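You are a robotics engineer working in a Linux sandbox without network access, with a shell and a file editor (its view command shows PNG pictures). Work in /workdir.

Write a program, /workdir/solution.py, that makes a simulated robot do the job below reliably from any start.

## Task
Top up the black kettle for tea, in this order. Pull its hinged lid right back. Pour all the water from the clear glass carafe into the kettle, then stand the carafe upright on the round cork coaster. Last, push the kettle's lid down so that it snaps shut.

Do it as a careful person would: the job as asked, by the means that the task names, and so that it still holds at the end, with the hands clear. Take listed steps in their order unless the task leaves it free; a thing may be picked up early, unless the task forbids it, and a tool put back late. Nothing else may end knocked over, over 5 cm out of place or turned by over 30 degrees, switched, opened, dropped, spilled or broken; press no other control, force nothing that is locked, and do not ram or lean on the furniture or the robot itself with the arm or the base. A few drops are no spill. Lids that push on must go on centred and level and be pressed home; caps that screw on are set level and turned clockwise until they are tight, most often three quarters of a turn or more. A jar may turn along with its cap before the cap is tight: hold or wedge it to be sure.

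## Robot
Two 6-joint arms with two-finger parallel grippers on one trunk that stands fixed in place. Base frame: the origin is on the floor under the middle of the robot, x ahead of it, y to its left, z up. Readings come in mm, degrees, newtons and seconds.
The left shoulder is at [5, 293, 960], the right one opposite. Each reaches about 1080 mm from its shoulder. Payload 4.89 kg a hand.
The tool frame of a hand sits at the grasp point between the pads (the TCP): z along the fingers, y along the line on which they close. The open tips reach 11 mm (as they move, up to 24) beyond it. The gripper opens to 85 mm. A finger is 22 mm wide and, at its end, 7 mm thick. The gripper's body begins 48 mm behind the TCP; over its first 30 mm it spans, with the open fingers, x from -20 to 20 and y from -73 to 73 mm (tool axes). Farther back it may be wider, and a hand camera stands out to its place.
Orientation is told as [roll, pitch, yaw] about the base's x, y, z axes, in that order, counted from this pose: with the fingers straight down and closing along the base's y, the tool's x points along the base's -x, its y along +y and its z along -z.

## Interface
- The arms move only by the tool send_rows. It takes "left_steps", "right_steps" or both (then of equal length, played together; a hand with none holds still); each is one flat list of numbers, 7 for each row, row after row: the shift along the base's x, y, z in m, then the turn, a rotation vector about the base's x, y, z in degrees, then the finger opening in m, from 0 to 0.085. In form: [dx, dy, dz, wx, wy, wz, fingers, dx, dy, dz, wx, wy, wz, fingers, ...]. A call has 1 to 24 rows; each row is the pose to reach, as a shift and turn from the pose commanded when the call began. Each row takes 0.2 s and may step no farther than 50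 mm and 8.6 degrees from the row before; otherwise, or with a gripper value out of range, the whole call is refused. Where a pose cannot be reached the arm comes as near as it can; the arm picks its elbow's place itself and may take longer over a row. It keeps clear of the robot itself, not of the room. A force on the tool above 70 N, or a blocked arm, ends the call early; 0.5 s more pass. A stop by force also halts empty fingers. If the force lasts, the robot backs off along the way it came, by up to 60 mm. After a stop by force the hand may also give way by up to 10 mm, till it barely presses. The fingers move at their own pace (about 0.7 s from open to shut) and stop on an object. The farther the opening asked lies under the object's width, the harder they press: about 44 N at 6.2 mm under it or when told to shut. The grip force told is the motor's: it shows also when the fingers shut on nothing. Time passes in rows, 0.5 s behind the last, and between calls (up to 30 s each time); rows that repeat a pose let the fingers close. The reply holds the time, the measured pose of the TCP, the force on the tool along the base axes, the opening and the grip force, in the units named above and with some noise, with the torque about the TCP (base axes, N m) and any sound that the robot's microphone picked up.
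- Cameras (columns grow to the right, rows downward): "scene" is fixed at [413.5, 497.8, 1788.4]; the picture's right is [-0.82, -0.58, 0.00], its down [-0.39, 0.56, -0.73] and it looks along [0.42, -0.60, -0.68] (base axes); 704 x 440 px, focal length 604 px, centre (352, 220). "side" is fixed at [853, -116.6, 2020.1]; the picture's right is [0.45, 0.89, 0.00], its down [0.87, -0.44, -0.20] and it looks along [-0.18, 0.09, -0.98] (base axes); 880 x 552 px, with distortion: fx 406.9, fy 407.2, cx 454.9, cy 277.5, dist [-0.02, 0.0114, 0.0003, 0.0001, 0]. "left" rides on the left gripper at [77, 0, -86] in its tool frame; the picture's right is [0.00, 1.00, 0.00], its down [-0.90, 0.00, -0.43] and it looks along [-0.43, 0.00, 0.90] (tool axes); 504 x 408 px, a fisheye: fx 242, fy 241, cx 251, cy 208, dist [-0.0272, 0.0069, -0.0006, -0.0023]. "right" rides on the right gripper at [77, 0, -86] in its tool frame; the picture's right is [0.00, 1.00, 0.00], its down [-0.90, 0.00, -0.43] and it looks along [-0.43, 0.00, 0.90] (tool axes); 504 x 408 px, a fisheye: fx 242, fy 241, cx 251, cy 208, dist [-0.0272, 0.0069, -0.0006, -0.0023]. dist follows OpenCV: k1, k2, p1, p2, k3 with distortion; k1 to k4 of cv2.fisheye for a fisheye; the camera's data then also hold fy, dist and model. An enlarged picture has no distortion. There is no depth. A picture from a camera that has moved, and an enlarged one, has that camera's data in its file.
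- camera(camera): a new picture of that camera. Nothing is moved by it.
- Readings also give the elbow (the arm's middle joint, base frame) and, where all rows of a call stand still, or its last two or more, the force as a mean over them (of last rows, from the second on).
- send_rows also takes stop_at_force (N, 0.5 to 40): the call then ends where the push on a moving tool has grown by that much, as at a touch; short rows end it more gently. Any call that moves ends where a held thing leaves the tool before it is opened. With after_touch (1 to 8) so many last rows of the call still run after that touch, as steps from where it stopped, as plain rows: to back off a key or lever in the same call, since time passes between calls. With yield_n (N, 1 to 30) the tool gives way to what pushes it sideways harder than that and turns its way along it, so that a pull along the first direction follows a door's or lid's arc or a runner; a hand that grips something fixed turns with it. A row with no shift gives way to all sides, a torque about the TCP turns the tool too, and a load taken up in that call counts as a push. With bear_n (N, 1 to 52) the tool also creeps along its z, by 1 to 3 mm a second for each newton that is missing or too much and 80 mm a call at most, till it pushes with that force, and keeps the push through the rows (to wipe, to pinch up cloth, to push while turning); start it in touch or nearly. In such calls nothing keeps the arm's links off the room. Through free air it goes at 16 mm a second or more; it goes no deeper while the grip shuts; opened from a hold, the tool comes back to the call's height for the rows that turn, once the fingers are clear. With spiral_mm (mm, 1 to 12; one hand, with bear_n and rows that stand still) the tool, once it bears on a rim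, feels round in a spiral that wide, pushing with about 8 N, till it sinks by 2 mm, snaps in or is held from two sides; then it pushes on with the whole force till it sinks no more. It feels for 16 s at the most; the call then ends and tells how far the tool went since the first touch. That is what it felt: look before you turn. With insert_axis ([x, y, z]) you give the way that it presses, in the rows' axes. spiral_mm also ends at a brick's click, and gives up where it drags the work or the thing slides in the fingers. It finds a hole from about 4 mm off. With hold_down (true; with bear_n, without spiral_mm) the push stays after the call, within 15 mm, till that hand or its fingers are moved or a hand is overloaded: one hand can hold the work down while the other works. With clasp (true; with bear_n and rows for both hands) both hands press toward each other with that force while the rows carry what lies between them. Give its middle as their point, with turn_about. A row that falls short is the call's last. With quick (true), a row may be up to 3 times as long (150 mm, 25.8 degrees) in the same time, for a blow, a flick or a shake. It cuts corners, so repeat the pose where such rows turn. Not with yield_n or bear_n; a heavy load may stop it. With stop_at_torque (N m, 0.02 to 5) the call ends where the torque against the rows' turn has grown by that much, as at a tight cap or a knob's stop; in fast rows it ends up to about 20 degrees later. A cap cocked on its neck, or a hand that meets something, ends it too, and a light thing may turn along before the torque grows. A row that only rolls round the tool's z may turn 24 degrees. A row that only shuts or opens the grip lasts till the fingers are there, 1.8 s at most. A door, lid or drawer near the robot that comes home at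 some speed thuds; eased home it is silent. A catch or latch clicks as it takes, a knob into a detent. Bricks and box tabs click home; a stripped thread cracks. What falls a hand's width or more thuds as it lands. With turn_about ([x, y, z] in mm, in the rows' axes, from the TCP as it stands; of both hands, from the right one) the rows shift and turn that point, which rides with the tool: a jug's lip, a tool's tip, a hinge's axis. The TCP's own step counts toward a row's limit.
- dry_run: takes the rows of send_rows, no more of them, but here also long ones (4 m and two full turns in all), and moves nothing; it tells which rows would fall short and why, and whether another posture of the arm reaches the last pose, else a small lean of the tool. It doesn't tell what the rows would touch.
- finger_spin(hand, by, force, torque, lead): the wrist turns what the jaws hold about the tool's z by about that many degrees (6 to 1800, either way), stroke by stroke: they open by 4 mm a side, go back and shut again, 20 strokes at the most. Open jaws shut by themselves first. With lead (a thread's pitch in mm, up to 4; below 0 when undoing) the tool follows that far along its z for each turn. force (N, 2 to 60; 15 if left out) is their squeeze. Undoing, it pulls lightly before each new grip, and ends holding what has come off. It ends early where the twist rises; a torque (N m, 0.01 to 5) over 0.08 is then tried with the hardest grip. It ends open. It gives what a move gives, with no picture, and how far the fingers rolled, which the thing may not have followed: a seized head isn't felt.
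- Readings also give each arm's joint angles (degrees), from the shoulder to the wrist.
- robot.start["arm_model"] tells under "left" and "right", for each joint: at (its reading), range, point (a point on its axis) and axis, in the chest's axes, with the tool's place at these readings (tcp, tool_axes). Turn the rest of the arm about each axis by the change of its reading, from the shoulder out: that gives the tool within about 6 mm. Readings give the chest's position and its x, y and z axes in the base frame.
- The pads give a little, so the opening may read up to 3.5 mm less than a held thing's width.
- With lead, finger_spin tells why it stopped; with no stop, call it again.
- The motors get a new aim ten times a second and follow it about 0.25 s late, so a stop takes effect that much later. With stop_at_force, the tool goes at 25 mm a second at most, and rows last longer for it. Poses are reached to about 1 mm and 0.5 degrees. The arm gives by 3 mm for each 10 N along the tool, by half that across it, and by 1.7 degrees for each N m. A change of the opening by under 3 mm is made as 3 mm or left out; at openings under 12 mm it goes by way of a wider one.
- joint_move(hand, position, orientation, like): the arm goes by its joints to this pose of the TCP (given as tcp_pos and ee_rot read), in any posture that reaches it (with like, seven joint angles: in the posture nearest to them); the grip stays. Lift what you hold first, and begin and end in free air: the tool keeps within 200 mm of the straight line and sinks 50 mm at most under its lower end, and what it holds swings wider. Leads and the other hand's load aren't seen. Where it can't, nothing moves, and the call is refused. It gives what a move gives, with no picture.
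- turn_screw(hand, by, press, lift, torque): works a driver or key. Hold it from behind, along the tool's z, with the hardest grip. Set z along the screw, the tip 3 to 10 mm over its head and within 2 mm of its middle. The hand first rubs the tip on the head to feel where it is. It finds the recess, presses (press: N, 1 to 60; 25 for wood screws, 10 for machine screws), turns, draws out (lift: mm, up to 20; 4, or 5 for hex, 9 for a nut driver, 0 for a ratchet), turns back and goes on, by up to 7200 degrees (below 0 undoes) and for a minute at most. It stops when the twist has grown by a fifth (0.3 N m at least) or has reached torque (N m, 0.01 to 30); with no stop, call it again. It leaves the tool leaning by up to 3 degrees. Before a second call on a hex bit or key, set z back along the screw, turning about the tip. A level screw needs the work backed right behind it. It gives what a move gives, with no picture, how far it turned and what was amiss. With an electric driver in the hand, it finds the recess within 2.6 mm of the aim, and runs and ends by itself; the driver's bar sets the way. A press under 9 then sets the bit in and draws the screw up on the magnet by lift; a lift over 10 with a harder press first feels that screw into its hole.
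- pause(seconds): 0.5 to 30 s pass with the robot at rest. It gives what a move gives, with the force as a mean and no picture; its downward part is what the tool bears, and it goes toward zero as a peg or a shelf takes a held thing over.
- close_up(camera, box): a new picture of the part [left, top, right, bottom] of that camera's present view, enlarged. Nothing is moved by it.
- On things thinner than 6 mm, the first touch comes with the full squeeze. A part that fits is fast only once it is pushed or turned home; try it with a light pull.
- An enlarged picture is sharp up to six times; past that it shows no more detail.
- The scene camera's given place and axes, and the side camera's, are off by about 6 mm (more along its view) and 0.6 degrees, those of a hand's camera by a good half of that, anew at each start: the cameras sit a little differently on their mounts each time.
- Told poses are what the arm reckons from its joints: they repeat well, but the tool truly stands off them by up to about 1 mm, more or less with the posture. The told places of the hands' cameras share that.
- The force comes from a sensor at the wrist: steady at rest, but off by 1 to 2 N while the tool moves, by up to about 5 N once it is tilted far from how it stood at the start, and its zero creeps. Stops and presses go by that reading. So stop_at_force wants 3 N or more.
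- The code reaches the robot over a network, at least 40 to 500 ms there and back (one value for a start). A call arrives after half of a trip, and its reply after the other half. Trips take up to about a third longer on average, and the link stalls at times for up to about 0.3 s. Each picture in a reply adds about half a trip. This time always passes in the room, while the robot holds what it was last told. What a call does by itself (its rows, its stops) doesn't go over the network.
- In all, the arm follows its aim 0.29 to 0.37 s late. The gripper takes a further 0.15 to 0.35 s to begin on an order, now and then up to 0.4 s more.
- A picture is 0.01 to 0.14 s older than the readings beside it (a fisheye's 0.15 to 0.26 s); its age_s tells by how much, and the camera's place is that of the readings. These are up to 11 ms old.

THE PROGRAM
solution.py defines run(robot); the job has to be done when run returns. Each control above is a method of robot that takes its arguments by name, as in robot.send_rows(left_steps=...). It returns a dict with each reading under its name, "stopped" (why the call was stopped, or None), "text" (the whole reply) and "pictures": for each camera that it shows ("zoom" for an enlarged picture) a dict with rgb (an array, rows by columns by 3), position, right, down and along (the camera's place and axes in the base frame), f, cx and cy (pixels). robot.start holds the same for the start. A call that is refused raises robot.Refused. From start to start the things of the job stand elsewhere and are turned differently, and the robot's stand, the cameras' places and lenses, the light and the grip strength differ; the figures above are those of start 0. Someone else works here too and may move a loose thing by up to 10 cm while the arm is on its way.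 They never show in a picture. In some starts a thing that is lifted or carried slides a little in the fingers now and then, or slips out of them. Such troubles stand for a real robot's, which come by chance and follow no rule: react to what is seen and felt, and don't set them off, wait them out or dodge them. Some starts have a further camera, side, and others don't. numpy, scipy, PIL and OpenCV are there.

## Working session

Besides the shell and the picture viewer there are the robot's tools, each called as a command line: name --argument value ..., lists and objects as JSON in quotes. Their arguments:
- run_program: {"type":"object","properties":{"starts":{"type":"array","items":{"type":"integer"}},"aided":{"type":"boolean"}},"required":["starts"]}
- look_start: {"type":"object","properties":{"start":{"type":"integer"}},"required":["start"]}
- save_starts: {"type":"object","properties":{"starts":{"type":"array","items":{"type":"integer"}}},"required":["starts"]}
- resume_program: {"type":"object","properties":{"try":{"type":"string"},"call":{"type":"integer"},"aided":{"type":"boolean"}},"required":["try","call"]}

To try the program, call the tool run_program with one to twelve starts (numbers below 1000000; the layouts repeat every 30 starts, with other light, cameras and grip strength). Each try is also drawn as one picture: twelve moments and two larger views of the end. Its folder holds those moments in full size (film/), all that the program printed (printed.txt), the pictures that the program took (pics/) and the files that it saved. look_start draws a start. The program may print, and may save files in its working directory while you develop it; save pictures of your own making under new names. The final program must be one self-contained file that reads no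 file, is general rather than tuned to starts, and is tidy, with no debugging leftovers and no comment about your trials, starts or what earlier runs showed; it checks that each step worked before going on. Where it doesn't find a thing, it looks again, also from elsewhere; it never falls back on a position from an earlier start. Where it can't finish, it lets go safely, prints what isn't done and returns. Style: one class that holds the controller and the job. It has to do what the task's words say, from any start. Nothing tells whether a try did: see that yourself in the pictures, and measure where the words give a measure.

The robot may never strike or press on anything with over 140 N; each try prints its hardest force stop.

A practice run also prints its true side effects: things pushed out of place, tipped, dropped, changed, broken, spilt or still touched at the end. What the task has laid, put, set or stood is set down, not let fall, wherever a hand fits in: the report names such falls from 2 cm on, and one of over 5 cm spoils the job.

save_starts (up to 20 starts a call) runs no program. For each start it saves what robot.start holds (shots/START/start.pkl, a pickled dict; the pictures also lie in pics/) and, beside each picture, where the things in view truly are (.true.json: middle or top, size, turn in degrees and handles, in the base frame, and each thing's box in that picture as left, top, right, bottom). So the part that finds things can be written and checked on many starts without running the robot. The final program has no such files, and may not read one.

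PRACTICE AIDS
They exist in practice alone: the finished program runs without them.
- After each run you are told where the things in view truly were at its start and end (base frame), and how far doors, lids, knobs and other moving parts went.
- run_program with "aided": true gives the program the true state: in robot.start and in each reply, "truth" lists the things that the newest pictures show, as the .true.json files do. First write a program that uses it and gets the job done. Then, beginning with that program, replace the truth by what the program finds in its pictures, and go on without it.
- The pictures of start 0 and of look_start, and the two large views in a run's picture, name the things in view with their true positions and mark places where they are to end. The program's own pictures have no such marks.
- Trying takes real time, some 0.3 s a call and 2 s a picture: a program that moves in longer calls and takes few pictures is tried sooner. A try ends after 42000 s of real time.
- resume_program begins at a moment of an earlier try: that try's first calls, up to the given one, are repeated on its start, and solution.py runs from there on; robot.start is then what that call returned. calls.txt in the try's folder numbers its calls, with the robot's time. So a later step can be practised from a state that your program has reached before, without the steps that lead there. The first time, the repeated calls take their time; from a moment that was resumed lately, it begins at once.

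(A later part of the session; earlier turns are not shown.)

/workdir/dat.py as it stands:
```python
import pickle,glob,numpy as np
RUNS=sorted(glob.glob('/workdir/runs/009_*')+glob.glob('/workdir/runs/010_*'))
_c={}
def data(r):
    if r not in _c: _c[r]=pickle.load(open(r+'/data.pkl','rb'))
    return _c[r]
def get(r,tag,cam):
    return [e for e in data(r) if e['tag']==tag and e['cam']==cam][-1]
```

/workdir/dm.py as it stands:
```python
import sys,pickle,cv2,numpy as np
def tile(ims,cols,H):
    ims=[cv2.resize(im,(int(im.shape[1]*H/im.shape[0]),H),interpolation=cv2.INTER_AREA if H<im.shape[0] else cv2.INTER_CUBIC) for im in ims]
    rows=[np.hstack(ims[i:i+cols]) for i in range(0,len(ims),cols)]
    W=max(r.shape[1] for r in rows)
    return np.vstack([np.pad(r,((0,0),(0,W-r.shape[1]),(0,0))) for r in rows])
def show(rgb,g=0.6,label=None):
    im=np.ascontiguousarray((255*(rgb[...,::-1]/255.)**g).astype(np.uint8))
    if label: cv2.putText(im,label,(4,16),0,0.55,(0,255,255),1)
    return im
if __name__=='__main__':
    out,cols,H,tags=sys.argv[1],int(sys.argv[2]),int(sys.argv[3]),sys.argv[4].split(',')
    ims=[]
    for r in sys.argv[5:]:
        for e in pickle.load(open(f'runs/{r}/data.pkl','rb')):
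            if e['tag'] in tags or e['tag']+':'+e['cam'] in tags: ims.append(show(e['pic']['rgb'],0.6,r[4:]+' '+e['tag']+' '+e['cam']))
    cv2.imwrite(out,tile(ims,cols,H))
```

View /workdir/view/a.png

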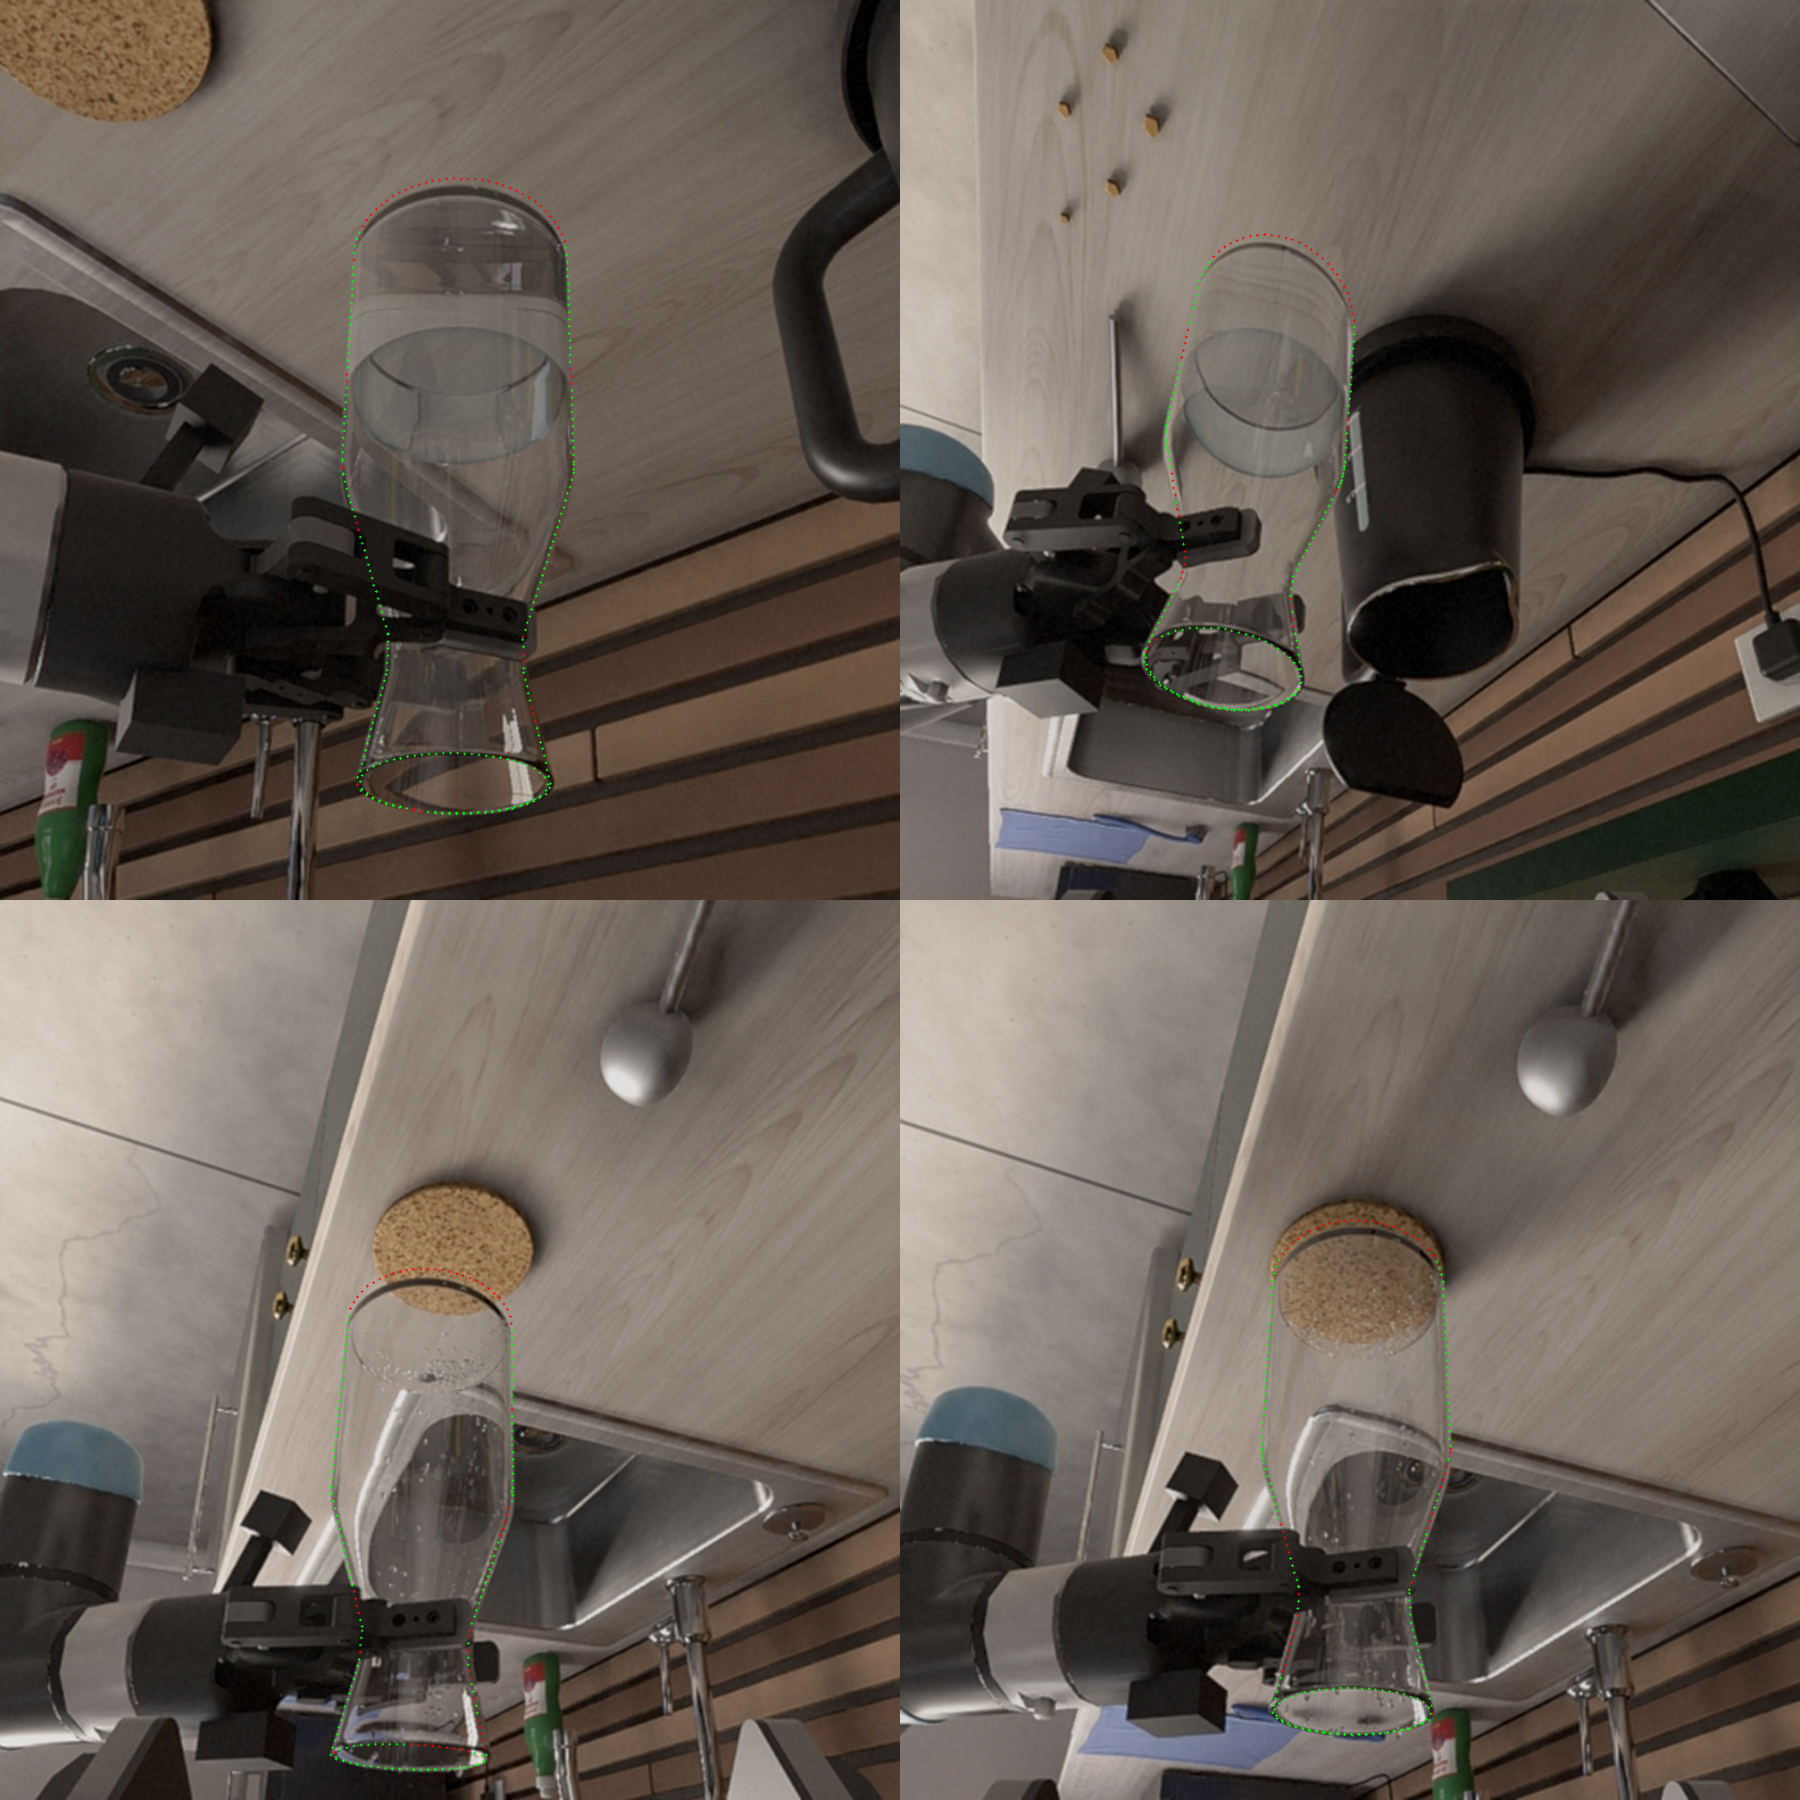

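```bash
cd /workdir && ls && cat ctl.py hold.py job2.py
```

```text
ctl.py
dat.py
dm.py
exp1.py
f1.py
f2.py
f3.py
f4.py
f5.py
f6.py
f7.py
hold.py
job.py
job2.py
lib.py
mos.py
mounts.pkl
pics
runs
shift.pkl
shots
solution.py
start0
t1.py
t2.py
t3.py
t4.py
t5.py
t6.py
t7.py
t8.py
t9.py
tr.py
view
vis.py
import numpy as np
from scipy.spatial.transform import Rotation as Rot
R0=np.diag([-1.,1,-1]); Z=np.array([0,0,1.])
def rot_of(rpy): return Rot.from_euler('xyz',rpy,degrees=True).as_matrix()@R0
def frame(z,xhint=(0,0,-1)):
    z=np.array(z,float);z/=np.linalg.norm(z);x=np.array(xhint,float);x-=z*(x@z);x/=np.linalg.norm(x)
    return np.column_stack([x,np.cross(z,x),z])
def hv(a): a=np.radians(a); return np.array([np.cos(a),np.sin(a),0])
def aim(head,pitch): return frame(hv(head)*np.cos(np.radians(pitch))-Z*np.sin(np.radians(pitch)),-hv(head)*np.sin(np.radians(pitch))-Z*np.cos(np.radians(pitch)))
def rotv(axis,deg): return Rot.from_rotvec(np.asarray(axis,float)*deg,degrees=True).as_matrix()
class C:
    def __init__(s,r): s.r=r; s.st=r.start; s.w={h:85 for h in ('left','right')}
    def pose(s,h): return np.array(s.st[h+'_tcp_pos']),rot_of(s.st[h+'_ee_rot'])
    def log(s,h,tag=''):
        st=s.st
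        extra=[k+':'+str(v) for k,v in st.items() if not k.startswith(('left','right','chest')) and k not in ('text','t','truth','pictures','stopped')]
        lid=[t.get('now') for t in st.get('truth',[]) if t['name']=='kettle lid']
        print(tag,st['t'],h[0],st['stopped'] or '',st[h+'_tcp_pos'],'F',st.get(h+'_mean force',st[h+'_contact_force']),'M',st[h+'_moment'],'w',st[h+'_gripper_width'],st[h+'_finger_force'],lid,*extra)
    def path(s,h,poses,w=None,tag='',**k):
        if w is not None: s.w[h]=w
        while poses:
            part,poses=poses[:24],poses[24:]
            p0,Ra=s.pose(h); rows=[]
            for p,R in part: rows+=[*((p-p0)/1000),*Rot.from_matrix(R@Ra.T).as_rotvec(degrees=True),s.w[h]/1000]
            s.st=s.r.send_rows(**{h+'_steps':[float(v) for v in rows]},**k); s.log(h,tag)
            if s.st['stopped']: return False
        return True
    def go(s,h,p,R=None,w=None,step=45,turn=8,**k):
        p0,Ra=s.pose(h); R=Ra if R is None else R; p=np.array(p,float); rv=Rot.from_matrix(R@Ra.T).as_rotvec(degrees=True)
        n=int(max(np.linalg.norm(p-p0)/step,np.linalg.norm(rv)/turn))+1
        return s.path(h,[(p0+(p-p0)*i/n,rotv(rv,i/n)@Ra) for i in range(1,n+1)],w,**k)
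    def grip(s,h,w,n=3): return s.path(h,[s.pose(h)]*n,w,tag='grip')
    def wait(s,h,t=.5): s.st=s.r.pause(seconds=t); s.log(h,'wait')
    def zoom(s,cam,P,rad):
        import lib
def hand_balls(w):
    B=[(0,0,-70,32),(-44,0,-95,19),(-44,0,-113,19),(84,9,-101,21),(84,-9,-101,21),(55,0,-112,14)]+[(0,0,z,39) for z in range(-125,-270,-28)]
    for s in (-1,1): B+=[(0,s*(w/2+17),-32,17),(0,s*(w/3+33),-54,18),(0,s*(w/5+43),-75,19)]
    return np.array(B,float)
def arm(side,p,R,w):
    z=R[:,2];base=np.array([60,420*side,960.]);W=p-242*z-base
    phi=np.arctan2(W[1],W[0])+side*np.arcsin(134/np.hypot(*W[:2]))
    n=np.array([-np.sin(phi),np.cos(phi),0]);e=np.array([np.cos(phi),np.sin(phi),0])
    u=np.cross(z,n);s=np.linalg.norm(u);u/=s
    w1=W-100*u;a,h=w1@e,w1[2];d=np.hypot(a,h)
    if d>806 or s<0.4: return None
    ang=np.arctan2(h,a)+np.arccos((425**2+d*d-392**2)/(2*425*d))
    el=425*(e*np.cos(ang)+Z*np.sin(ang));j=a*e+h*Z
    P=[w1+t*u for t in (-20,20,60)]+[w1+side*n*t for t in (45,90,155)]+[j+(el-j)*t for t in np.linspace(0,1,9)]
    H=hand_balls(w)
    return np.vstack([np.c_[H[:,:3]@R.T+p,H[:,3]],np.c_[np.array(P)+base,np.full(len(P),41)]])
def round_gap(B,c,prof):
    h,r=np.array(prof,float).T;hs=np.arange(h[0],h[-1]+1,5);rs=np.interp(hs,h,r)
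    rho=np.hypot(B[:,0]-c[0],B[:,1]-c[1])
    return (np.hypot(np.maximum(rho[:,None]-rs,0),B[:,2:3]-845-hs).min(1)-B[:,3]).min()
CAR=[(0,48.5),(112,48.5),(188,26.5),(205,26.5),(250,36)];KET=[(0,88),(22,88),(23,78),(212,61),(225,35)]
def gap(A,B): return (np.linalg.norm(A[:,None,:3]-B[None,:,:3],axis=2)-A[:,3:4]-B[:,3]).min()
import pickle,builtins
S=np.array([(0,130,110),(30,78,80),(45,55,66),(60,35,54),(75,26,43),(90,25,29),(100,25,23),(110,25,20),(122,25,20)],float)
def pour_pose(K,th):
    r,up=[np.interp(th,S[:,0],S[:,i]) for i in (1,2)]
    d=hv(-48);Rt=rotv(np.cross(Z,d),th)
    lip=np.array([K[0],K[1],1057+up])+r*hv(165)
    R=Rt@aim(42,0)
    return lip+Rt@(-36*d-54*Z)-3*R[:,2],R
def around(K,a,ha,b,hb):
    va,vb=(a-K)[:2],(b-K)[:2]
    aa,ab=[np.degrees(np.arctan2(v[1],v[0]))%360 for v in (va,vb)]
    n=int(np.linalg.norm(a-b)/22)+2;out=[]
    for i in range(1,n+1):
        t=i/n;t=t*t*(3-2*t)*.5+t*.5;an=aa+(ab-aa)*t
        r=max(np.linalg.norm(va)*(1-t)+np.linalg.norm(vb)*t,np.interp(an,[170,240],[160,205]))
        p=K+r*hv(an);p[2]=a[2]+(b[2]-a[2])*t
        out.append((p,aim(ha+(hb-ha)*t,0)))
    return out
def plan_hold(K,Cf,p0,R0_):
    K=np.array([K[0],K[1],0.]);best=[]
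    RL=aim(-30,18);L=arm(1,K+[0,13,1083]-12*RL[:,2]-4.5*RL[:,0],RL,50)
    pt=K+[0,-90,1041];tan=np.array([0,1.,0])
    for hd in range(0,91,15):
      for pi in range(20,81,10):
        z=aim(hd,pi)[:,2]
        if abs(z@tan)>0.6: continue
        for f in (1,-1):
          y=np.cross(z,tan)*f;y/=np.linalg.norm(y);R=np.column_stack([np.cross(y,z),y,z])
          g=[];rv=Rot.from_matrix(R@R0_.T).as_rotvec(degrees=True)
          for p,Q in [(pt-b*z,R) for b in (6,60)]+[(p0+(pt-120*z+40*Z-p0)*t,rotv(rv,t)@R0_) for t in (.25,.5,.75,1)]:
            A=arm(-1,p,Q,45)
            if A is None: break
            g.append((round_gap(A,Cf,CAR),round_gap(A,K,KET)+10,gap(A,L)))
          else:
            g=np.min(g,0);best.append((min(g.min(),40)+min(pi,60)/10-3*(f<0),hd,pi,f,g.round(),pt-6*z,R))
    b=max(best,key=lambda b:b[0]);print('hold',b[1:5]);return b[5],b[6]
class D(C):
    def __init__(s,r):
        super().__init__(r); s.data=[]; s.T={}; s.f=open('log.txt','w'); s.held=False; s.upd(r.start)
        for k,p in r.start['pictures'].items(): s.keep('start',k,p)
    def upd(s,st):
        for t in st.get('truth',[]):
            o=s.T.get(t['name'])
            if o and t['name'] in ('carafe','coaster','kettle') and not (s.held and t['name']=='carafe') and np.linalg.norm(np.subtract(o['centre'],t['centre']))>6: print('MOVED',s.st['t'],t['name'],o['centre'],t['centre'],t['tilt'],s.st['left_tcp_pos'],s.st['right_tcp_pos'])
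            s.T[t['name']]=t
    def log(s,h,tag=''):
        s.upd(s.st);st=s.st
        print(tag,st['t'],h[0],st['stopped'] or '',st[h+'_tcp_pos'],'F',st.get(h+'_mean force',st[h+'_contact_force']),'M',st[h+'_moment'],'w',st[h+'_gripper_width'],st[h+'_finger_force'],s.T['kettle lid'].get('now'),st.get('heard',''),file=s.f,flush=True)
        if st['stopped'] and 'as much as was asked' not in st['stopped']: print('STOP',st['t'],h,st['stopped'][:100])
        if st.get('heard'): print('heard',st['t'],st['heard'])
    def keep(s,tag,cam,p):
        s.data.append(dict(tag=tag,cam=cam,pic=p,truth={k:dict(v) for k,v in s.T.items()},tool={h:s.pose(h) for h in ('left','right')},width={h:s.st[h+'_gripper_width'] for h in ('left','right')}))
    def pic(s,tag,cam,box=None):
        r=s.r.camera(camera=cam) if box is None else s.r.close_up(camera=cam,box=[int(v) for v in box])
        s.upd(r); s.keep(tag,cam,list(r['pictures'].values())[0])
    def shot(s,tag,cam,P,rad):
        p,R=s.pose(cam);o=p+R@[77,0,-86];v=R.T@(np.array(P)-o)
        x,y,z=v[1],v@[-.903,0,-.43],v@[-.43,0,.903];r=np.hypot(x,y);t=np.arctan2(r,z)
        u,w=251+242*t*x/r,208+242*t*y/r;h=242*np.arctan(rad/np.linalg.norm(v))
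        s.pic(tag,cam,[max(0,u-h),max(0,w-h),min(504,u+h),min(408,w+h)])
    def look(s,h,eye,P,w=85,dip=8):
        v=np.array(P,float)-eye
        R=aim(np.degrees(np.arctan2(v[1],v[0])),np.degrees(np.arctan2(-v[2],np.hypot(*v[:2])))+dip)
        s.go(h,np.array(eye)-R@[77,0,-86],R,w=w)
    def at(s,n): return np.array(s.T[n]['centre'])
    def lid(s):
        piv=np.array(s.T['kettle lid']['pivot']);return np.array(s.T['kettle lid']['handles'][0]),piv,piv+[0,62,0]
def run(robot):
    c=D(robot)
    try: job(c)
    finally: pickle.dump(c.data,open('data.pkl','wb'))
def job(c):
    def home(h):
        R=aim(-20,50) if h=='left' else aim(12,50)
        c.go(h,np.array([350,200 if h=='left' else -220,1380])-R@[77,0,-86],R,w=85)
    for h in ('left','right'): home(h)
    for h in ('left','right'):
        c.pic('survey',h); c.pic('fingers',h,[121,220,381,380])
        c.shot('far carafe',h,c.at('carafe')+[10,-10,0],190)
        c.shot('far kettle',h,c.at('kettle')+[10,10,0],190)
    c.shot('far coaster','right',c.at('coaster'),120)
    knob,piv,K=c.lid()
    c.look('left',knob-hv(-55)*290+Z*35,knob-Z*50); c.shot('kettleB','left',knob-Z*60,170)
    c.look('left',knob-hv(-10)*290+Z*35,knob-Z*50); c.shot('kettleA','left',knob-Z*60,170)
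    c.look('left',knob-hv(-35)*300+Z*60,knob-Z*50)
    knob,piv,K=c.lid()
    ph,Rh=plan_hold(K,c.at('carafe'),*c.pose('right'))
    c.go('right',ph-Rh[:,2]*114+Z*40,Rh,w=45);c.go('right',ph-Rh[:,2]*55,Rh)
    c.shot('prehold','left',knob-Z*60,170);c.pic('prehold','right')
    ph=ph+c.lid()[2]-K
    c.go('right',ph,Rh,step=15);c.grip('right',0)
    f0=c.st['right_mean force'][2]
    c.go('right',c.pose('right')[0]-Z*21,step=1,stop_at_force=36)
    push=c.st['right_contact_force'][2]-f0
    print('held',c.st['right_gripper_width'],'push',push,c.T['kettle']['yaw'])
    knob,piv,K=c.lid()
    R=aim(-30,18)
    p=knob+R[:,2]*(-12)-R[:,0]*4.5
    c.go('left',p-R[:,2]*60+Z*15,R,w=50)
    c.shot('kettleC','left',knob,80)
    c.go('left',p,R,step=15)
    c.grip('left',10)
    pk,Rk=c.pose('left')
    def at(a): Q=rotv([1,0,0],a); return piv+Q@(pk-piv),Q@Rk
    c.path('left',[at(a) for a in np.arange(1,11.1,.5)])
    print('pop',c.T['kettle lid']['now'],c.st['left_contact_force'],c.at('kettle')-K,c.T['kettle']['tilt'])
    c.go('right',c.pose('right')[0]+Z*push*.62);c.grip('right',45)
    c.go('right',ph-Rh[:,2]*55,Rh,step=15);c.go('right',ph-Rh[:,2]*114+Z*40,Rh);home('right')
    c.path('left',[at(a) for a in (*range(14,80,5),81,82,82.5)])
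    print('open',c.T['kettle lid']['now'],c.st['left_contact_force'],c.at('kettle')-K)
    c.grip('left',50)
    p,R=c.pose('left')
    c.go('left',p-R[:,2]*70)
    c.look('left',knob-hv(-35)*300+Z*80,knob-Z*20); c.shot('open','left',knob-Z*40,190)
    if c.T['kettle lid']['now']<75: return
    knob2,piv2,K=c.lid()
    c.look('left',K*[1,1,0]+[-400,20,1300],c.at('carafe'))
    for _ in range(3):
        Cf=c.at('carafe');Cf[2]=1041
        head=np.degrees(np.arctan2(Cf[1]+420,Cf[0]-60))+3
        R=aim(head,0)
        c.look('right',Cf-R[:,2]*300+Z*190,Cf-Z*60); c.shot('carafeA','right',Cf-Z*70,170);c.shot('carafeA','left',Cf-Z*70,170)
        if np.linalg.norm((c.at('carafe')-Cf)[:2])>4: continue
        c.go('right',Cf-R[:,2]*130,R)
        c.go('right',Cf-R[:,2]*65,R,step=25); c.pic('carafeC','right');c.shot('carafeC','left',Cf-Z*70,170)
        if np.linalg.norm((c.at('carafe')-Cf)[:2])<4: break
        c.go('right',Cf-R[:,2]*150,R)
    c.go('right',Cf-R[:,2]*3,R,step=20)
    c.wait('right');f0=c.st['right_mean force'][2]
    c.grip('right',0); c.held=True
    def where(tag):
        t=c.T['carafe'];p,R=c.pose('right');print(tag,file=c.f) if 0 else print(tag,np.round(R.T@(np.array(t['centre'])-p),0),t['tilt'],'w',c.st['right_gripper_width'],'F',round(f0-c.st['right_contact_force'][2],1))
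    where('grip')
    c.go('right',c.pose('right')[0]+Z*70,step=10)
    c.wait('right');where('lift')
    c.pic('held0','right');c.shot('held0','left',Cf,170)
    c.look('left',K*[1,1,0]+hv(125)*380+Z*1330,K-Z*40+hv(180)*60)
    c.shot('prekettle','left',K-Z*30,200)
    p0,R0_=pour_pose(K,0)
    c.path('right',around(K,c.pose('right')[0],head,p0,42))
    c.pic('held1','right');where('carried')
    c.shot('prepour','left',K-Z*30+hv(170)*70,230)
    c.path('right',[pour_pose(K,t) for t in np.arange(4,73,4)]);where('72')
    c.shot('pour72','left',K+Z*30,200)
    c.path('right',[pour_pose(K,t) for t in np.arange(73,97,1)]);where('96')
    c.path('right',[pour_pose(K,t) for t in np.arange(97,121,1)]);where('120')
    c.wait('right',2)
    c.path('right',[pour_pose(K,t) for t in np.arange(115,-1,-5)])
    c.wait('right');where('back')
    O=c.at('coaster');O[2]=1047
    h2=np.degrees(np.arctan2(O[1]+420,O[0]-60))+15;R=aim(h2,0)
    c.path('right',around(K,c.pose('right')[0],42,O-R[:,2]*3+Z*60,h2))
    c.look('left',np.array([min(O[0]-130,K[0]-330),O[1]+330,845+380]),O-Z*130)
    c.shot('hover','left',O-Z*70,210); c.pic('hover','right');where('hover')
    O=c.at('coaster');O[2]=1047
    off=(c.at('carafe')-c.pose('right')[0])*[1,1,0]
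    c.go('right',O-off+Z*50,R,step=15)
    c.go('right',O-off+Z*12,R,step=15)
    c.shot('hover2','left',O-Z*90,200)
    c.go('right',O-off-Z*10,R,step=1,stop_at_force=4)
    c.wait('right')
    c.grip('right',85)
    c.go('right',c.pose('right')[0]-R[:,2]*70,step=20)
    c.look('right',O-R[:,2]*300+Z*190,O-Z*60)
    c.shot('stood','left',O-Z*70,200);c.shot('stood','right',O-Z*70,200)
    print('final',c.at('carafe')-c.at('coaster'))
    home('right')
    c.look('left',knob-hv(-10)*300+Z*80,knob-Z*20); c.shot('openA','left',knob-Z*40,190)
    c.look('left',knob-hv(-35)*300+Z*80,knob-Z*20)
    piv=c.lid()[1];knob=piv+[0,75,23];R=aim(-30,18);pk,Rk=knob+R[:,2]*(-12)-R[:,0]*4.5,R
    p,R=at(82)
    c.go('left',p-R[:,2]*70,R,w=50)
    c.shot('openC','left',c.lid()[0],90)
    c.go('left',p,R,step=15)
    c.grip('left',10)
    c.path('left',[at(a) for a in (80,77,74,*range(70,9,-5),7,5,3.5,2.5)])
    c.grip('left',50)
    p,R=c.pose('left')
    c.go('left',p-R[:,2]*60+Z*15)
    c.shot('ajar','left',knob,80)
    tip=knob+Z*5+hv(-30)*2-R@[11,0,24]
    c.go('left',tip+Z*25-R[:,2]*20,w=0); c.go('left',tip+Z*8)
    for f in (22,10,10):
        c.go('left',c.pose('left')[0]-Z*(20 if f>20 else 8),step=.9,stop_at_force=f); print('depth',(c.pose('left')[0]-tip).round(1),c.st['left_contact_force'],c.T['kettle lid']['now'])
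        if 'click' in c.st['text']: break
    c.go('left',tip+Z*25)
    c.go('left',p-R[:,2]*60+Z*15,w=50)
    c.shot('shut','left',knob,80)
    home('left')
```

```bash
cd /workdir && cat vis.py f1.py f2.py
```

```text
import cv2
import numpy as np
from scipy import ndimage
from scipy.spatial.transform import Rotation

X, Y, Z = np.eye(3)
DARK, LIGHT, FAINT, HIDDEN = 1, -1, 0, None
HALF = 0.5


def turn(degrees):
    return Rotation.from_rotvec(np.radians(degrees)).as_matrix()


def make_view(pic, hand, pose):
    rgb = pic['rgb'].astype(np.float32)
    return dict(hand=hand, pose=pose, rgb=rgb, f=pic['f'], eye=np.array(pic['position'], float),
                axes=np.array([pic['right'], pic['down'], pic['along']], float),
                centre=np.array([pic['cx'], pic['cy']]) - HALF,
                image=cv2.GaussianBlur(np.log(rgb @ np.float32([.6, .3, .1]) + 12), (0, 0), .7))


def project(view, points, mount):
    tcp, axes = view['pose']
    moved = (points - tcp) @ turn(axes @ mount[3:]).T + tcp + axes @ mount[:3]
    local = (moved - view['eye']) @ view['axes'].T
    return view['centre'] + view['f'] * local[..., :2] / np.maximum(local[..., 2:], 1.0)


def sample(image, pixels):
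    return ndimage.map_coordinates(image, [pixels[..., 1], pixels[..., 0]], order=1, mode='nearest')


def trace(groups, size, gap=4.0):
    """groups: [[(shade, pixels)...]...] -> first, second, share, shade, part"""
    rows, offset, number = [], 0, 0
    for group in groups:
        hulls = [cv2.convexHull(np.float32(p), returnPoints=False).ravel() for _, p in group]
        corners = [np.float32(p[h]) for (_, p), h in zip(group, hulls)]
        for i, ((shade, pixels), hull) in enumerate(zip(group, hulls)):
            if shade is not HIDDEN and len(hull) > 2:
                ring = np.append(hull, hull[0])
                run = np.append(0, np.cumsum(np.linalg.norm(np.diff(pixels[ring], axis=0), axis=1)))
                place = np.interp(np.arange(gap / 2, min(run[-1], 4000), gap), run, np.arange(len(ring)))
                k, share = place.astype(int), place % 1
                spots = pixels[ring[k]] + share[:, None] * (pixels[ring[k + 1]] - pixels[ring[k]])
                keep = np.all((spots > 3) & (spots < np.subtract(size, 4)), axis=1)
                for j, other in enumerate(corners):
                    if j != i:
                        side = np.roll(other, -1, 0) - other
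                        out = side[:, ::-1] * [1, -1] / (np.linalg.norm(side, axis=1)[:, None] + 1e-9)
                        keep &= (spots @ out.T - (other * out).sum(1)).max(1) > -0.15
                rows.append(np.c_[ring[k] + offset, ring[k + 1] + offset, share, np.full(len(k), shade), np.full(len(k), number)][keep])
            offset += len(pixels)
            number += 1
    return np.vstack(rows)


def fit(views, drawing, guess, spread, blurs=(6, 4, 3, 2, 1.5, 1.2, 1, 1), debug=None):
    """drawing(x, view) -> groups of (shade, pixels)"""
    x, spread = np.array(guess, float), np.array(spread, float)
    for blur in blurs:
        matrix, pull, matches, dbg = np.diag(spread ** -2.), (guess - x) / spread ** 2, [], []
        for view in views:
            edges = trace(drawing(x, view), view['image'].shape[::-1])
            first, second, share, shade = edges[:, 0].astype(int), edges[:, 1].astype(int), edges[:, 2:3], edges[:, 3:4]

            def locate(values):
                cloud = np.vstack([p for group in drawing(values, view) for _, p in group])
                return cloud[first] + share * (cloud[second] - cloud[first]), cloud[second] - cloud[first]

            spots, along = locate(x)
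            along /= np.linalg.norm(along, axis=1)[:, None]
            out = along[:, ::-1] * [1, -1]
            slope = np.stack([((locate(x + .01 * e)[0] - spots) * out).sum(1) / .01 for e in np.eye(len(x))], 1)
            reach = np.arange(-int(2.5 * blur) - 3, int(2.5 * blur) + 3.1, .5)
            line = spots[:, None] + reach[:, None] * out[:, None]
            profile = np.mean([sample(view['image'], line + s * along[:, None]) for s in (-3, -1.5, 0, 1.5, 3)], axis=0)
            rise, reach = profile[:, 2:] - profile[:, :-2], reach[1:-1]
            rise = np.where(shade == FAINT, 3 * np.abs(rise), np.maximum(rise * shade, 0))
            strength = rise ** 2 / (np.max(rise, axis=1, keepdims=True) ** 2 + .05 ** 2)
            weight = strength * np.exp(-.5 * (reach / blur) ** 2)
            total = weight.sum(1)
            miss = weight @ reach / (total + 1e-9)
            trust = total / (total + .5) / (1 + (miss / blur) ** 2)
            scale = .3 / blur ** 2
            matrix += scale * (slope.T * trust) @ slope
            pull += scale * slope.T @ (trust * miss * 1.3)
            matches.append(strength[:, np.abs(reach) <= 1].max(1))
            dbg.append((view, spots, out, miss, trust, edges))
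        x += np.linalg.solve(matrix, pull)
    if debug is not None: debug[:] = dbg
    return x, [m.mean() for m in matches]


def box(x, y, z):
    return np.array([(a, b, c) for a in np.atleast_1d(x) for b in np.atleast_1d(y) for c in np.atleast_1d(z)], float)
from vis import *
from dat import *
from dm import show,tile
import time
np.set_printoptions(precision=2,suppress=True,linewidth=200)
def V(r,tag,cam):
    e=get(r,tag,cam);v=make_view(e['pic'],cam,e['tool'][cam]);v['truth']=e['truth'];v['width']=e['width'][cam];v['tools']=e['tool'];return v
PAD=[1.3,6.5,-26.5,11]
def pads(w,d=PAD):
    g=[]
    for s in (-1,1):
        y=w/2
        g+=[[(LIGHT,box(11,[s*(y+d[0]),s*(y+d[1])],[d[2],d[3]]))],[(DARK,box([-11,11],[s*y,s*(y+d[0])],d[2]))],
            [(DARK,box([-11,11],s*y,[d[2],d[3]])),(HIDDEN,box([-11,11],[s*(y+.3),s*(y+d[1])],[d[2]-.5,d[3]-.5])),]]
    return g
def draw(groups,view,mount,to=lambda p:p):
    return [[(s,project(view,to(p),mount)) for s,p in g] for g in groups]
def overlay(dbg,k=2,g=.5):
    ims=[]
    for view,spots,out,miss,trust,edges in dbg:
        im=cv2.resize(show(view['rgb'],g),None,fx=k,fy=k,interpolation=cv2.INTER_CUBIC)
        for s,t in zip(spots,trust): cv2.circle(im,tuple(np.round((s+.5)*k-.5).astype(int)),1,(0,255,0) if t>.5 else (0,0,255),-1)
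        ims.append(im)
    return ims
def pad_search(v):
    o,R=v['pose'];to=lambda p:p@R.T+o
    G=pads(85.);cloud=to(np.vstack([p for g in G for _,p in g]))
    e=trace(draw(G,v,np.zeros(6),to),v['image'].shape[::-1],6)
    a,b=e[:,0].astype(int),e[:,1].astype(int)
    P=cloud[a]+e[:,2:3]*(cloud[b]-cloud[a]);pix=project(v,cloud,np.zeros(6));t=pix[b]-pix[a];out=t[:,::-1]*[1,-1]/np.linalg.norm(t,axis=1)[:,None]*e[:,3:4]
    g=np.arange(-13,13.1,1);S=box(g,g,g)
    px=project(v,P+(S@R.T)[:,None],np.zeros(6))
    im=cv2.GaussianBlur(v['image'],(0,0),1)
    gy,gx=np.gradient(im);m=np.hypot(gx,gy)+.02
    sc=(sample(gx/m,px)*out[:,0]+sample(gy/m,px)*out[:,1]).mean(1)
    i=sc.argmax();far=np.linalg.norm(S-S[i],axis=1)>4
    return S[i],sc[i],sc[far].max()
if __name__=='__main__':
  ims=[];D=[]
  for r in RUNS:
    for h in ('left','right'):
        v=V(r,'fingers',h);o,R=v['pose'];to=lambda p:p@R.T+o
        t=time.time();s,a,b=pad_search(v);dbg=[]
        x,m=fit([v],lambda x,v:draw(pads(85.,x[3:]),v,np.r_[x[:3],0,0,0],to),np.r_[s,PAD],[3,3,3,1,1,1,1e-3],(2,1.5,1.2,1,1,1,1,1),dbg)
        print(r[-8:],h,s,round(a,2),round(b,2),x,np.round(m,2),v['width'],round(time.time()-t,1));D.append(x)
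        ims+=[im[150:650] for im in overlay(dbg)]
  print(np.mean(D,0),np.std(D,0))
  cv2.imwrite('view/a.png',tile(ims[:6],2,500))
from f1 import *
import pickle,os
def pads(w=85.):
    g=[]
    for s in (-1,1):
        y=w/2
        g+=[[(LIGHT,box(11,[s*(y+1.4),s*(y+6.5)],[-26.3,8.5]))],[(DARK,box([-11,11],[s*y,s*(y+1.4)],-26.3))],
            [(DARK,box([-11,11],s*y,[-26.3,11])),(HIDDEN,box([-11,11],[s*(y+.3),s*(y+6.5)],[-27,10.5])),]]
    return g
def shifts():
    if os.path.exists('shift.pkl'): return pickle.load(open('shift.pkl','rb'))
    M={}
    for r in RUNS:
        for h in ('left','right'):
            v=V(r,'fingers',h);o,R=v['pose'];to=lambda p:p@R.T+o
            x,m=fit([v],lambda x,v:draw(pads(),v,np.r_[x,0,0,0],to),pad_search(v)[0],[3,3,3],(2,1.5,1.2,1,1,1,1,1))
            M[r,h]=np.r_[x,0,0,0]
    pickle.dump(M,open('shift.pkl','wb'));return M
A=np.linspace(0,2*np.pi,48,endpoint=False);CIRCLE=np.c_[np.cos(A),np.sin(A),0*A]
def lathe(profile,at=(0,0,0)): return np.vstack([r*CIRCLE+h*Z for h,r in profile])+at
BALL=np.vstack([np.cos(a)*CIRCLE[::2]+np.sin(a)*Z for a in np.radians(np.arange(-75,76,15))]+[Z,-Z])
KD={'br': 89.1, 'bh': 23.5, 'r0': 78.5, 'r1': 56.8, 'rim': 212.4, 'tip': 79.2, 'sp0': 180.8, 'lr': 57.7, 'lh': 216.7, 'dome': 224.9, 'chord': 41.2, 'ky': 12.0, 'kr': 11.5, 'k0': 233.7, 'k1': 243.0, 'hr': 11.1, 'ay': -99.0, 'az': 196.6, 'by': -113.3, 'bz': 190.0, 'cy': -122.5, 'cz': 174.4, 'dy': -126.7, 'dz': 82.6, 'ey': -114.5, 'ez': 63.8, 'fz': 49.0, 'az0': 192.9, 'rm': 70.4, 'r2': 64.1, 'pr': 54.0, 'ph': 209.1, 'pc': 36.7, 'sr': 5.4, 'dm': 223.1, 'l0': 214.5}
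def kettle(d,lid=0,base=DARK):
    d=type('D',(),d)
    body=[(base,lathe([(0,d.br),(d.bh,d.br)])),(DARK,lathe([(d.bh,d.r0),(110,d.rm),(170,d.r2),(d.rim,d.r1)])),
          (DARK,np.array([(0,d.tip,d.rim),(28,54,d.rim),(-28,54,d.rim),(0,62,d.sp0)],float))]
    path=[(0,-58,d.az0),(0,d.ay,d.az),(0,d.by,d.bz),(0,d.cy,d.cz),(0,d.dy,d.dz),(0,d.ey,d.ez),(0,-70,d.fz)]
    body+=[(DARK,np.vstack([BALL*d.hr+a,BALL*d.hr+b])) for a,b in zip(path,path[1:])]
    plug=lathe([(d.ph,d.pr),(216,d.pr)]);plug[:,1]=np.minimum(plug[:,1],d.pc)
    cover=lathe([(d.l0,d.lr),(d.lh,d.lr),(d.dm,d.lr*.66),(d.dome,d.lr*.2)]);cover[:,1]=np.minimum(cover[:,1],d.chord)
    top=[plug,cover,lathe([(222,d.sr),(d.k0+1,d.sr)],(0,d.ky,0)),lathe([(d.k0,d.kr-3),(d.k0+2,d.kr),(d.k1-2.5,d.kr),(d.k1,d.kr-3)],(0,d.ky,0))]
    H=np.array([0,-62,215.]);Q=turn(X*lid)
    return [body+[(DARK,(p-H)@Q.T+H) for p in top]]
def ktruth(v):
    t=v['truth'];yaw=t['kettle']['yaw']+90;p=np.array(t['kettle lid']['pivot'])+turn(Z*yaw)@[0,62,0]
    return np.array([p[0],p[1],845,yaw]),t['kettle lid']['now']
def placed(x): Q=turn(Z*x[3]);return lambda p:p@Q.T+x[:3]
if __name__=='__main__':
    M=shifts();r=RUNS[7];dbg=[]
    vs=[V(r,t,c) for t,c in (('far kettle','left'),('far kettle','right'),('kettleA','left'),('kettleB','left'))]
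    k,_=ktruth(vs[0]);G=kettle(KD)
    def dr(x,v):
        m=np.r_[M[r,v['hand']][:3],x[4:7] if v['hand']=='left' else x[7:10]]
        return draw(G,v,m,placed(x))
    t=time.time()
    x,m=fit(vs,dr,np.r_[k,np.zeros(6)],[20,20,20,10]+[.4]*6,debug=dbg);print(x-np.r_[k,np.zeros(6)],m,time.time()-t)
    cv2.imwrite('view/a.png',tile(overlay(dbg),2,1000))
```

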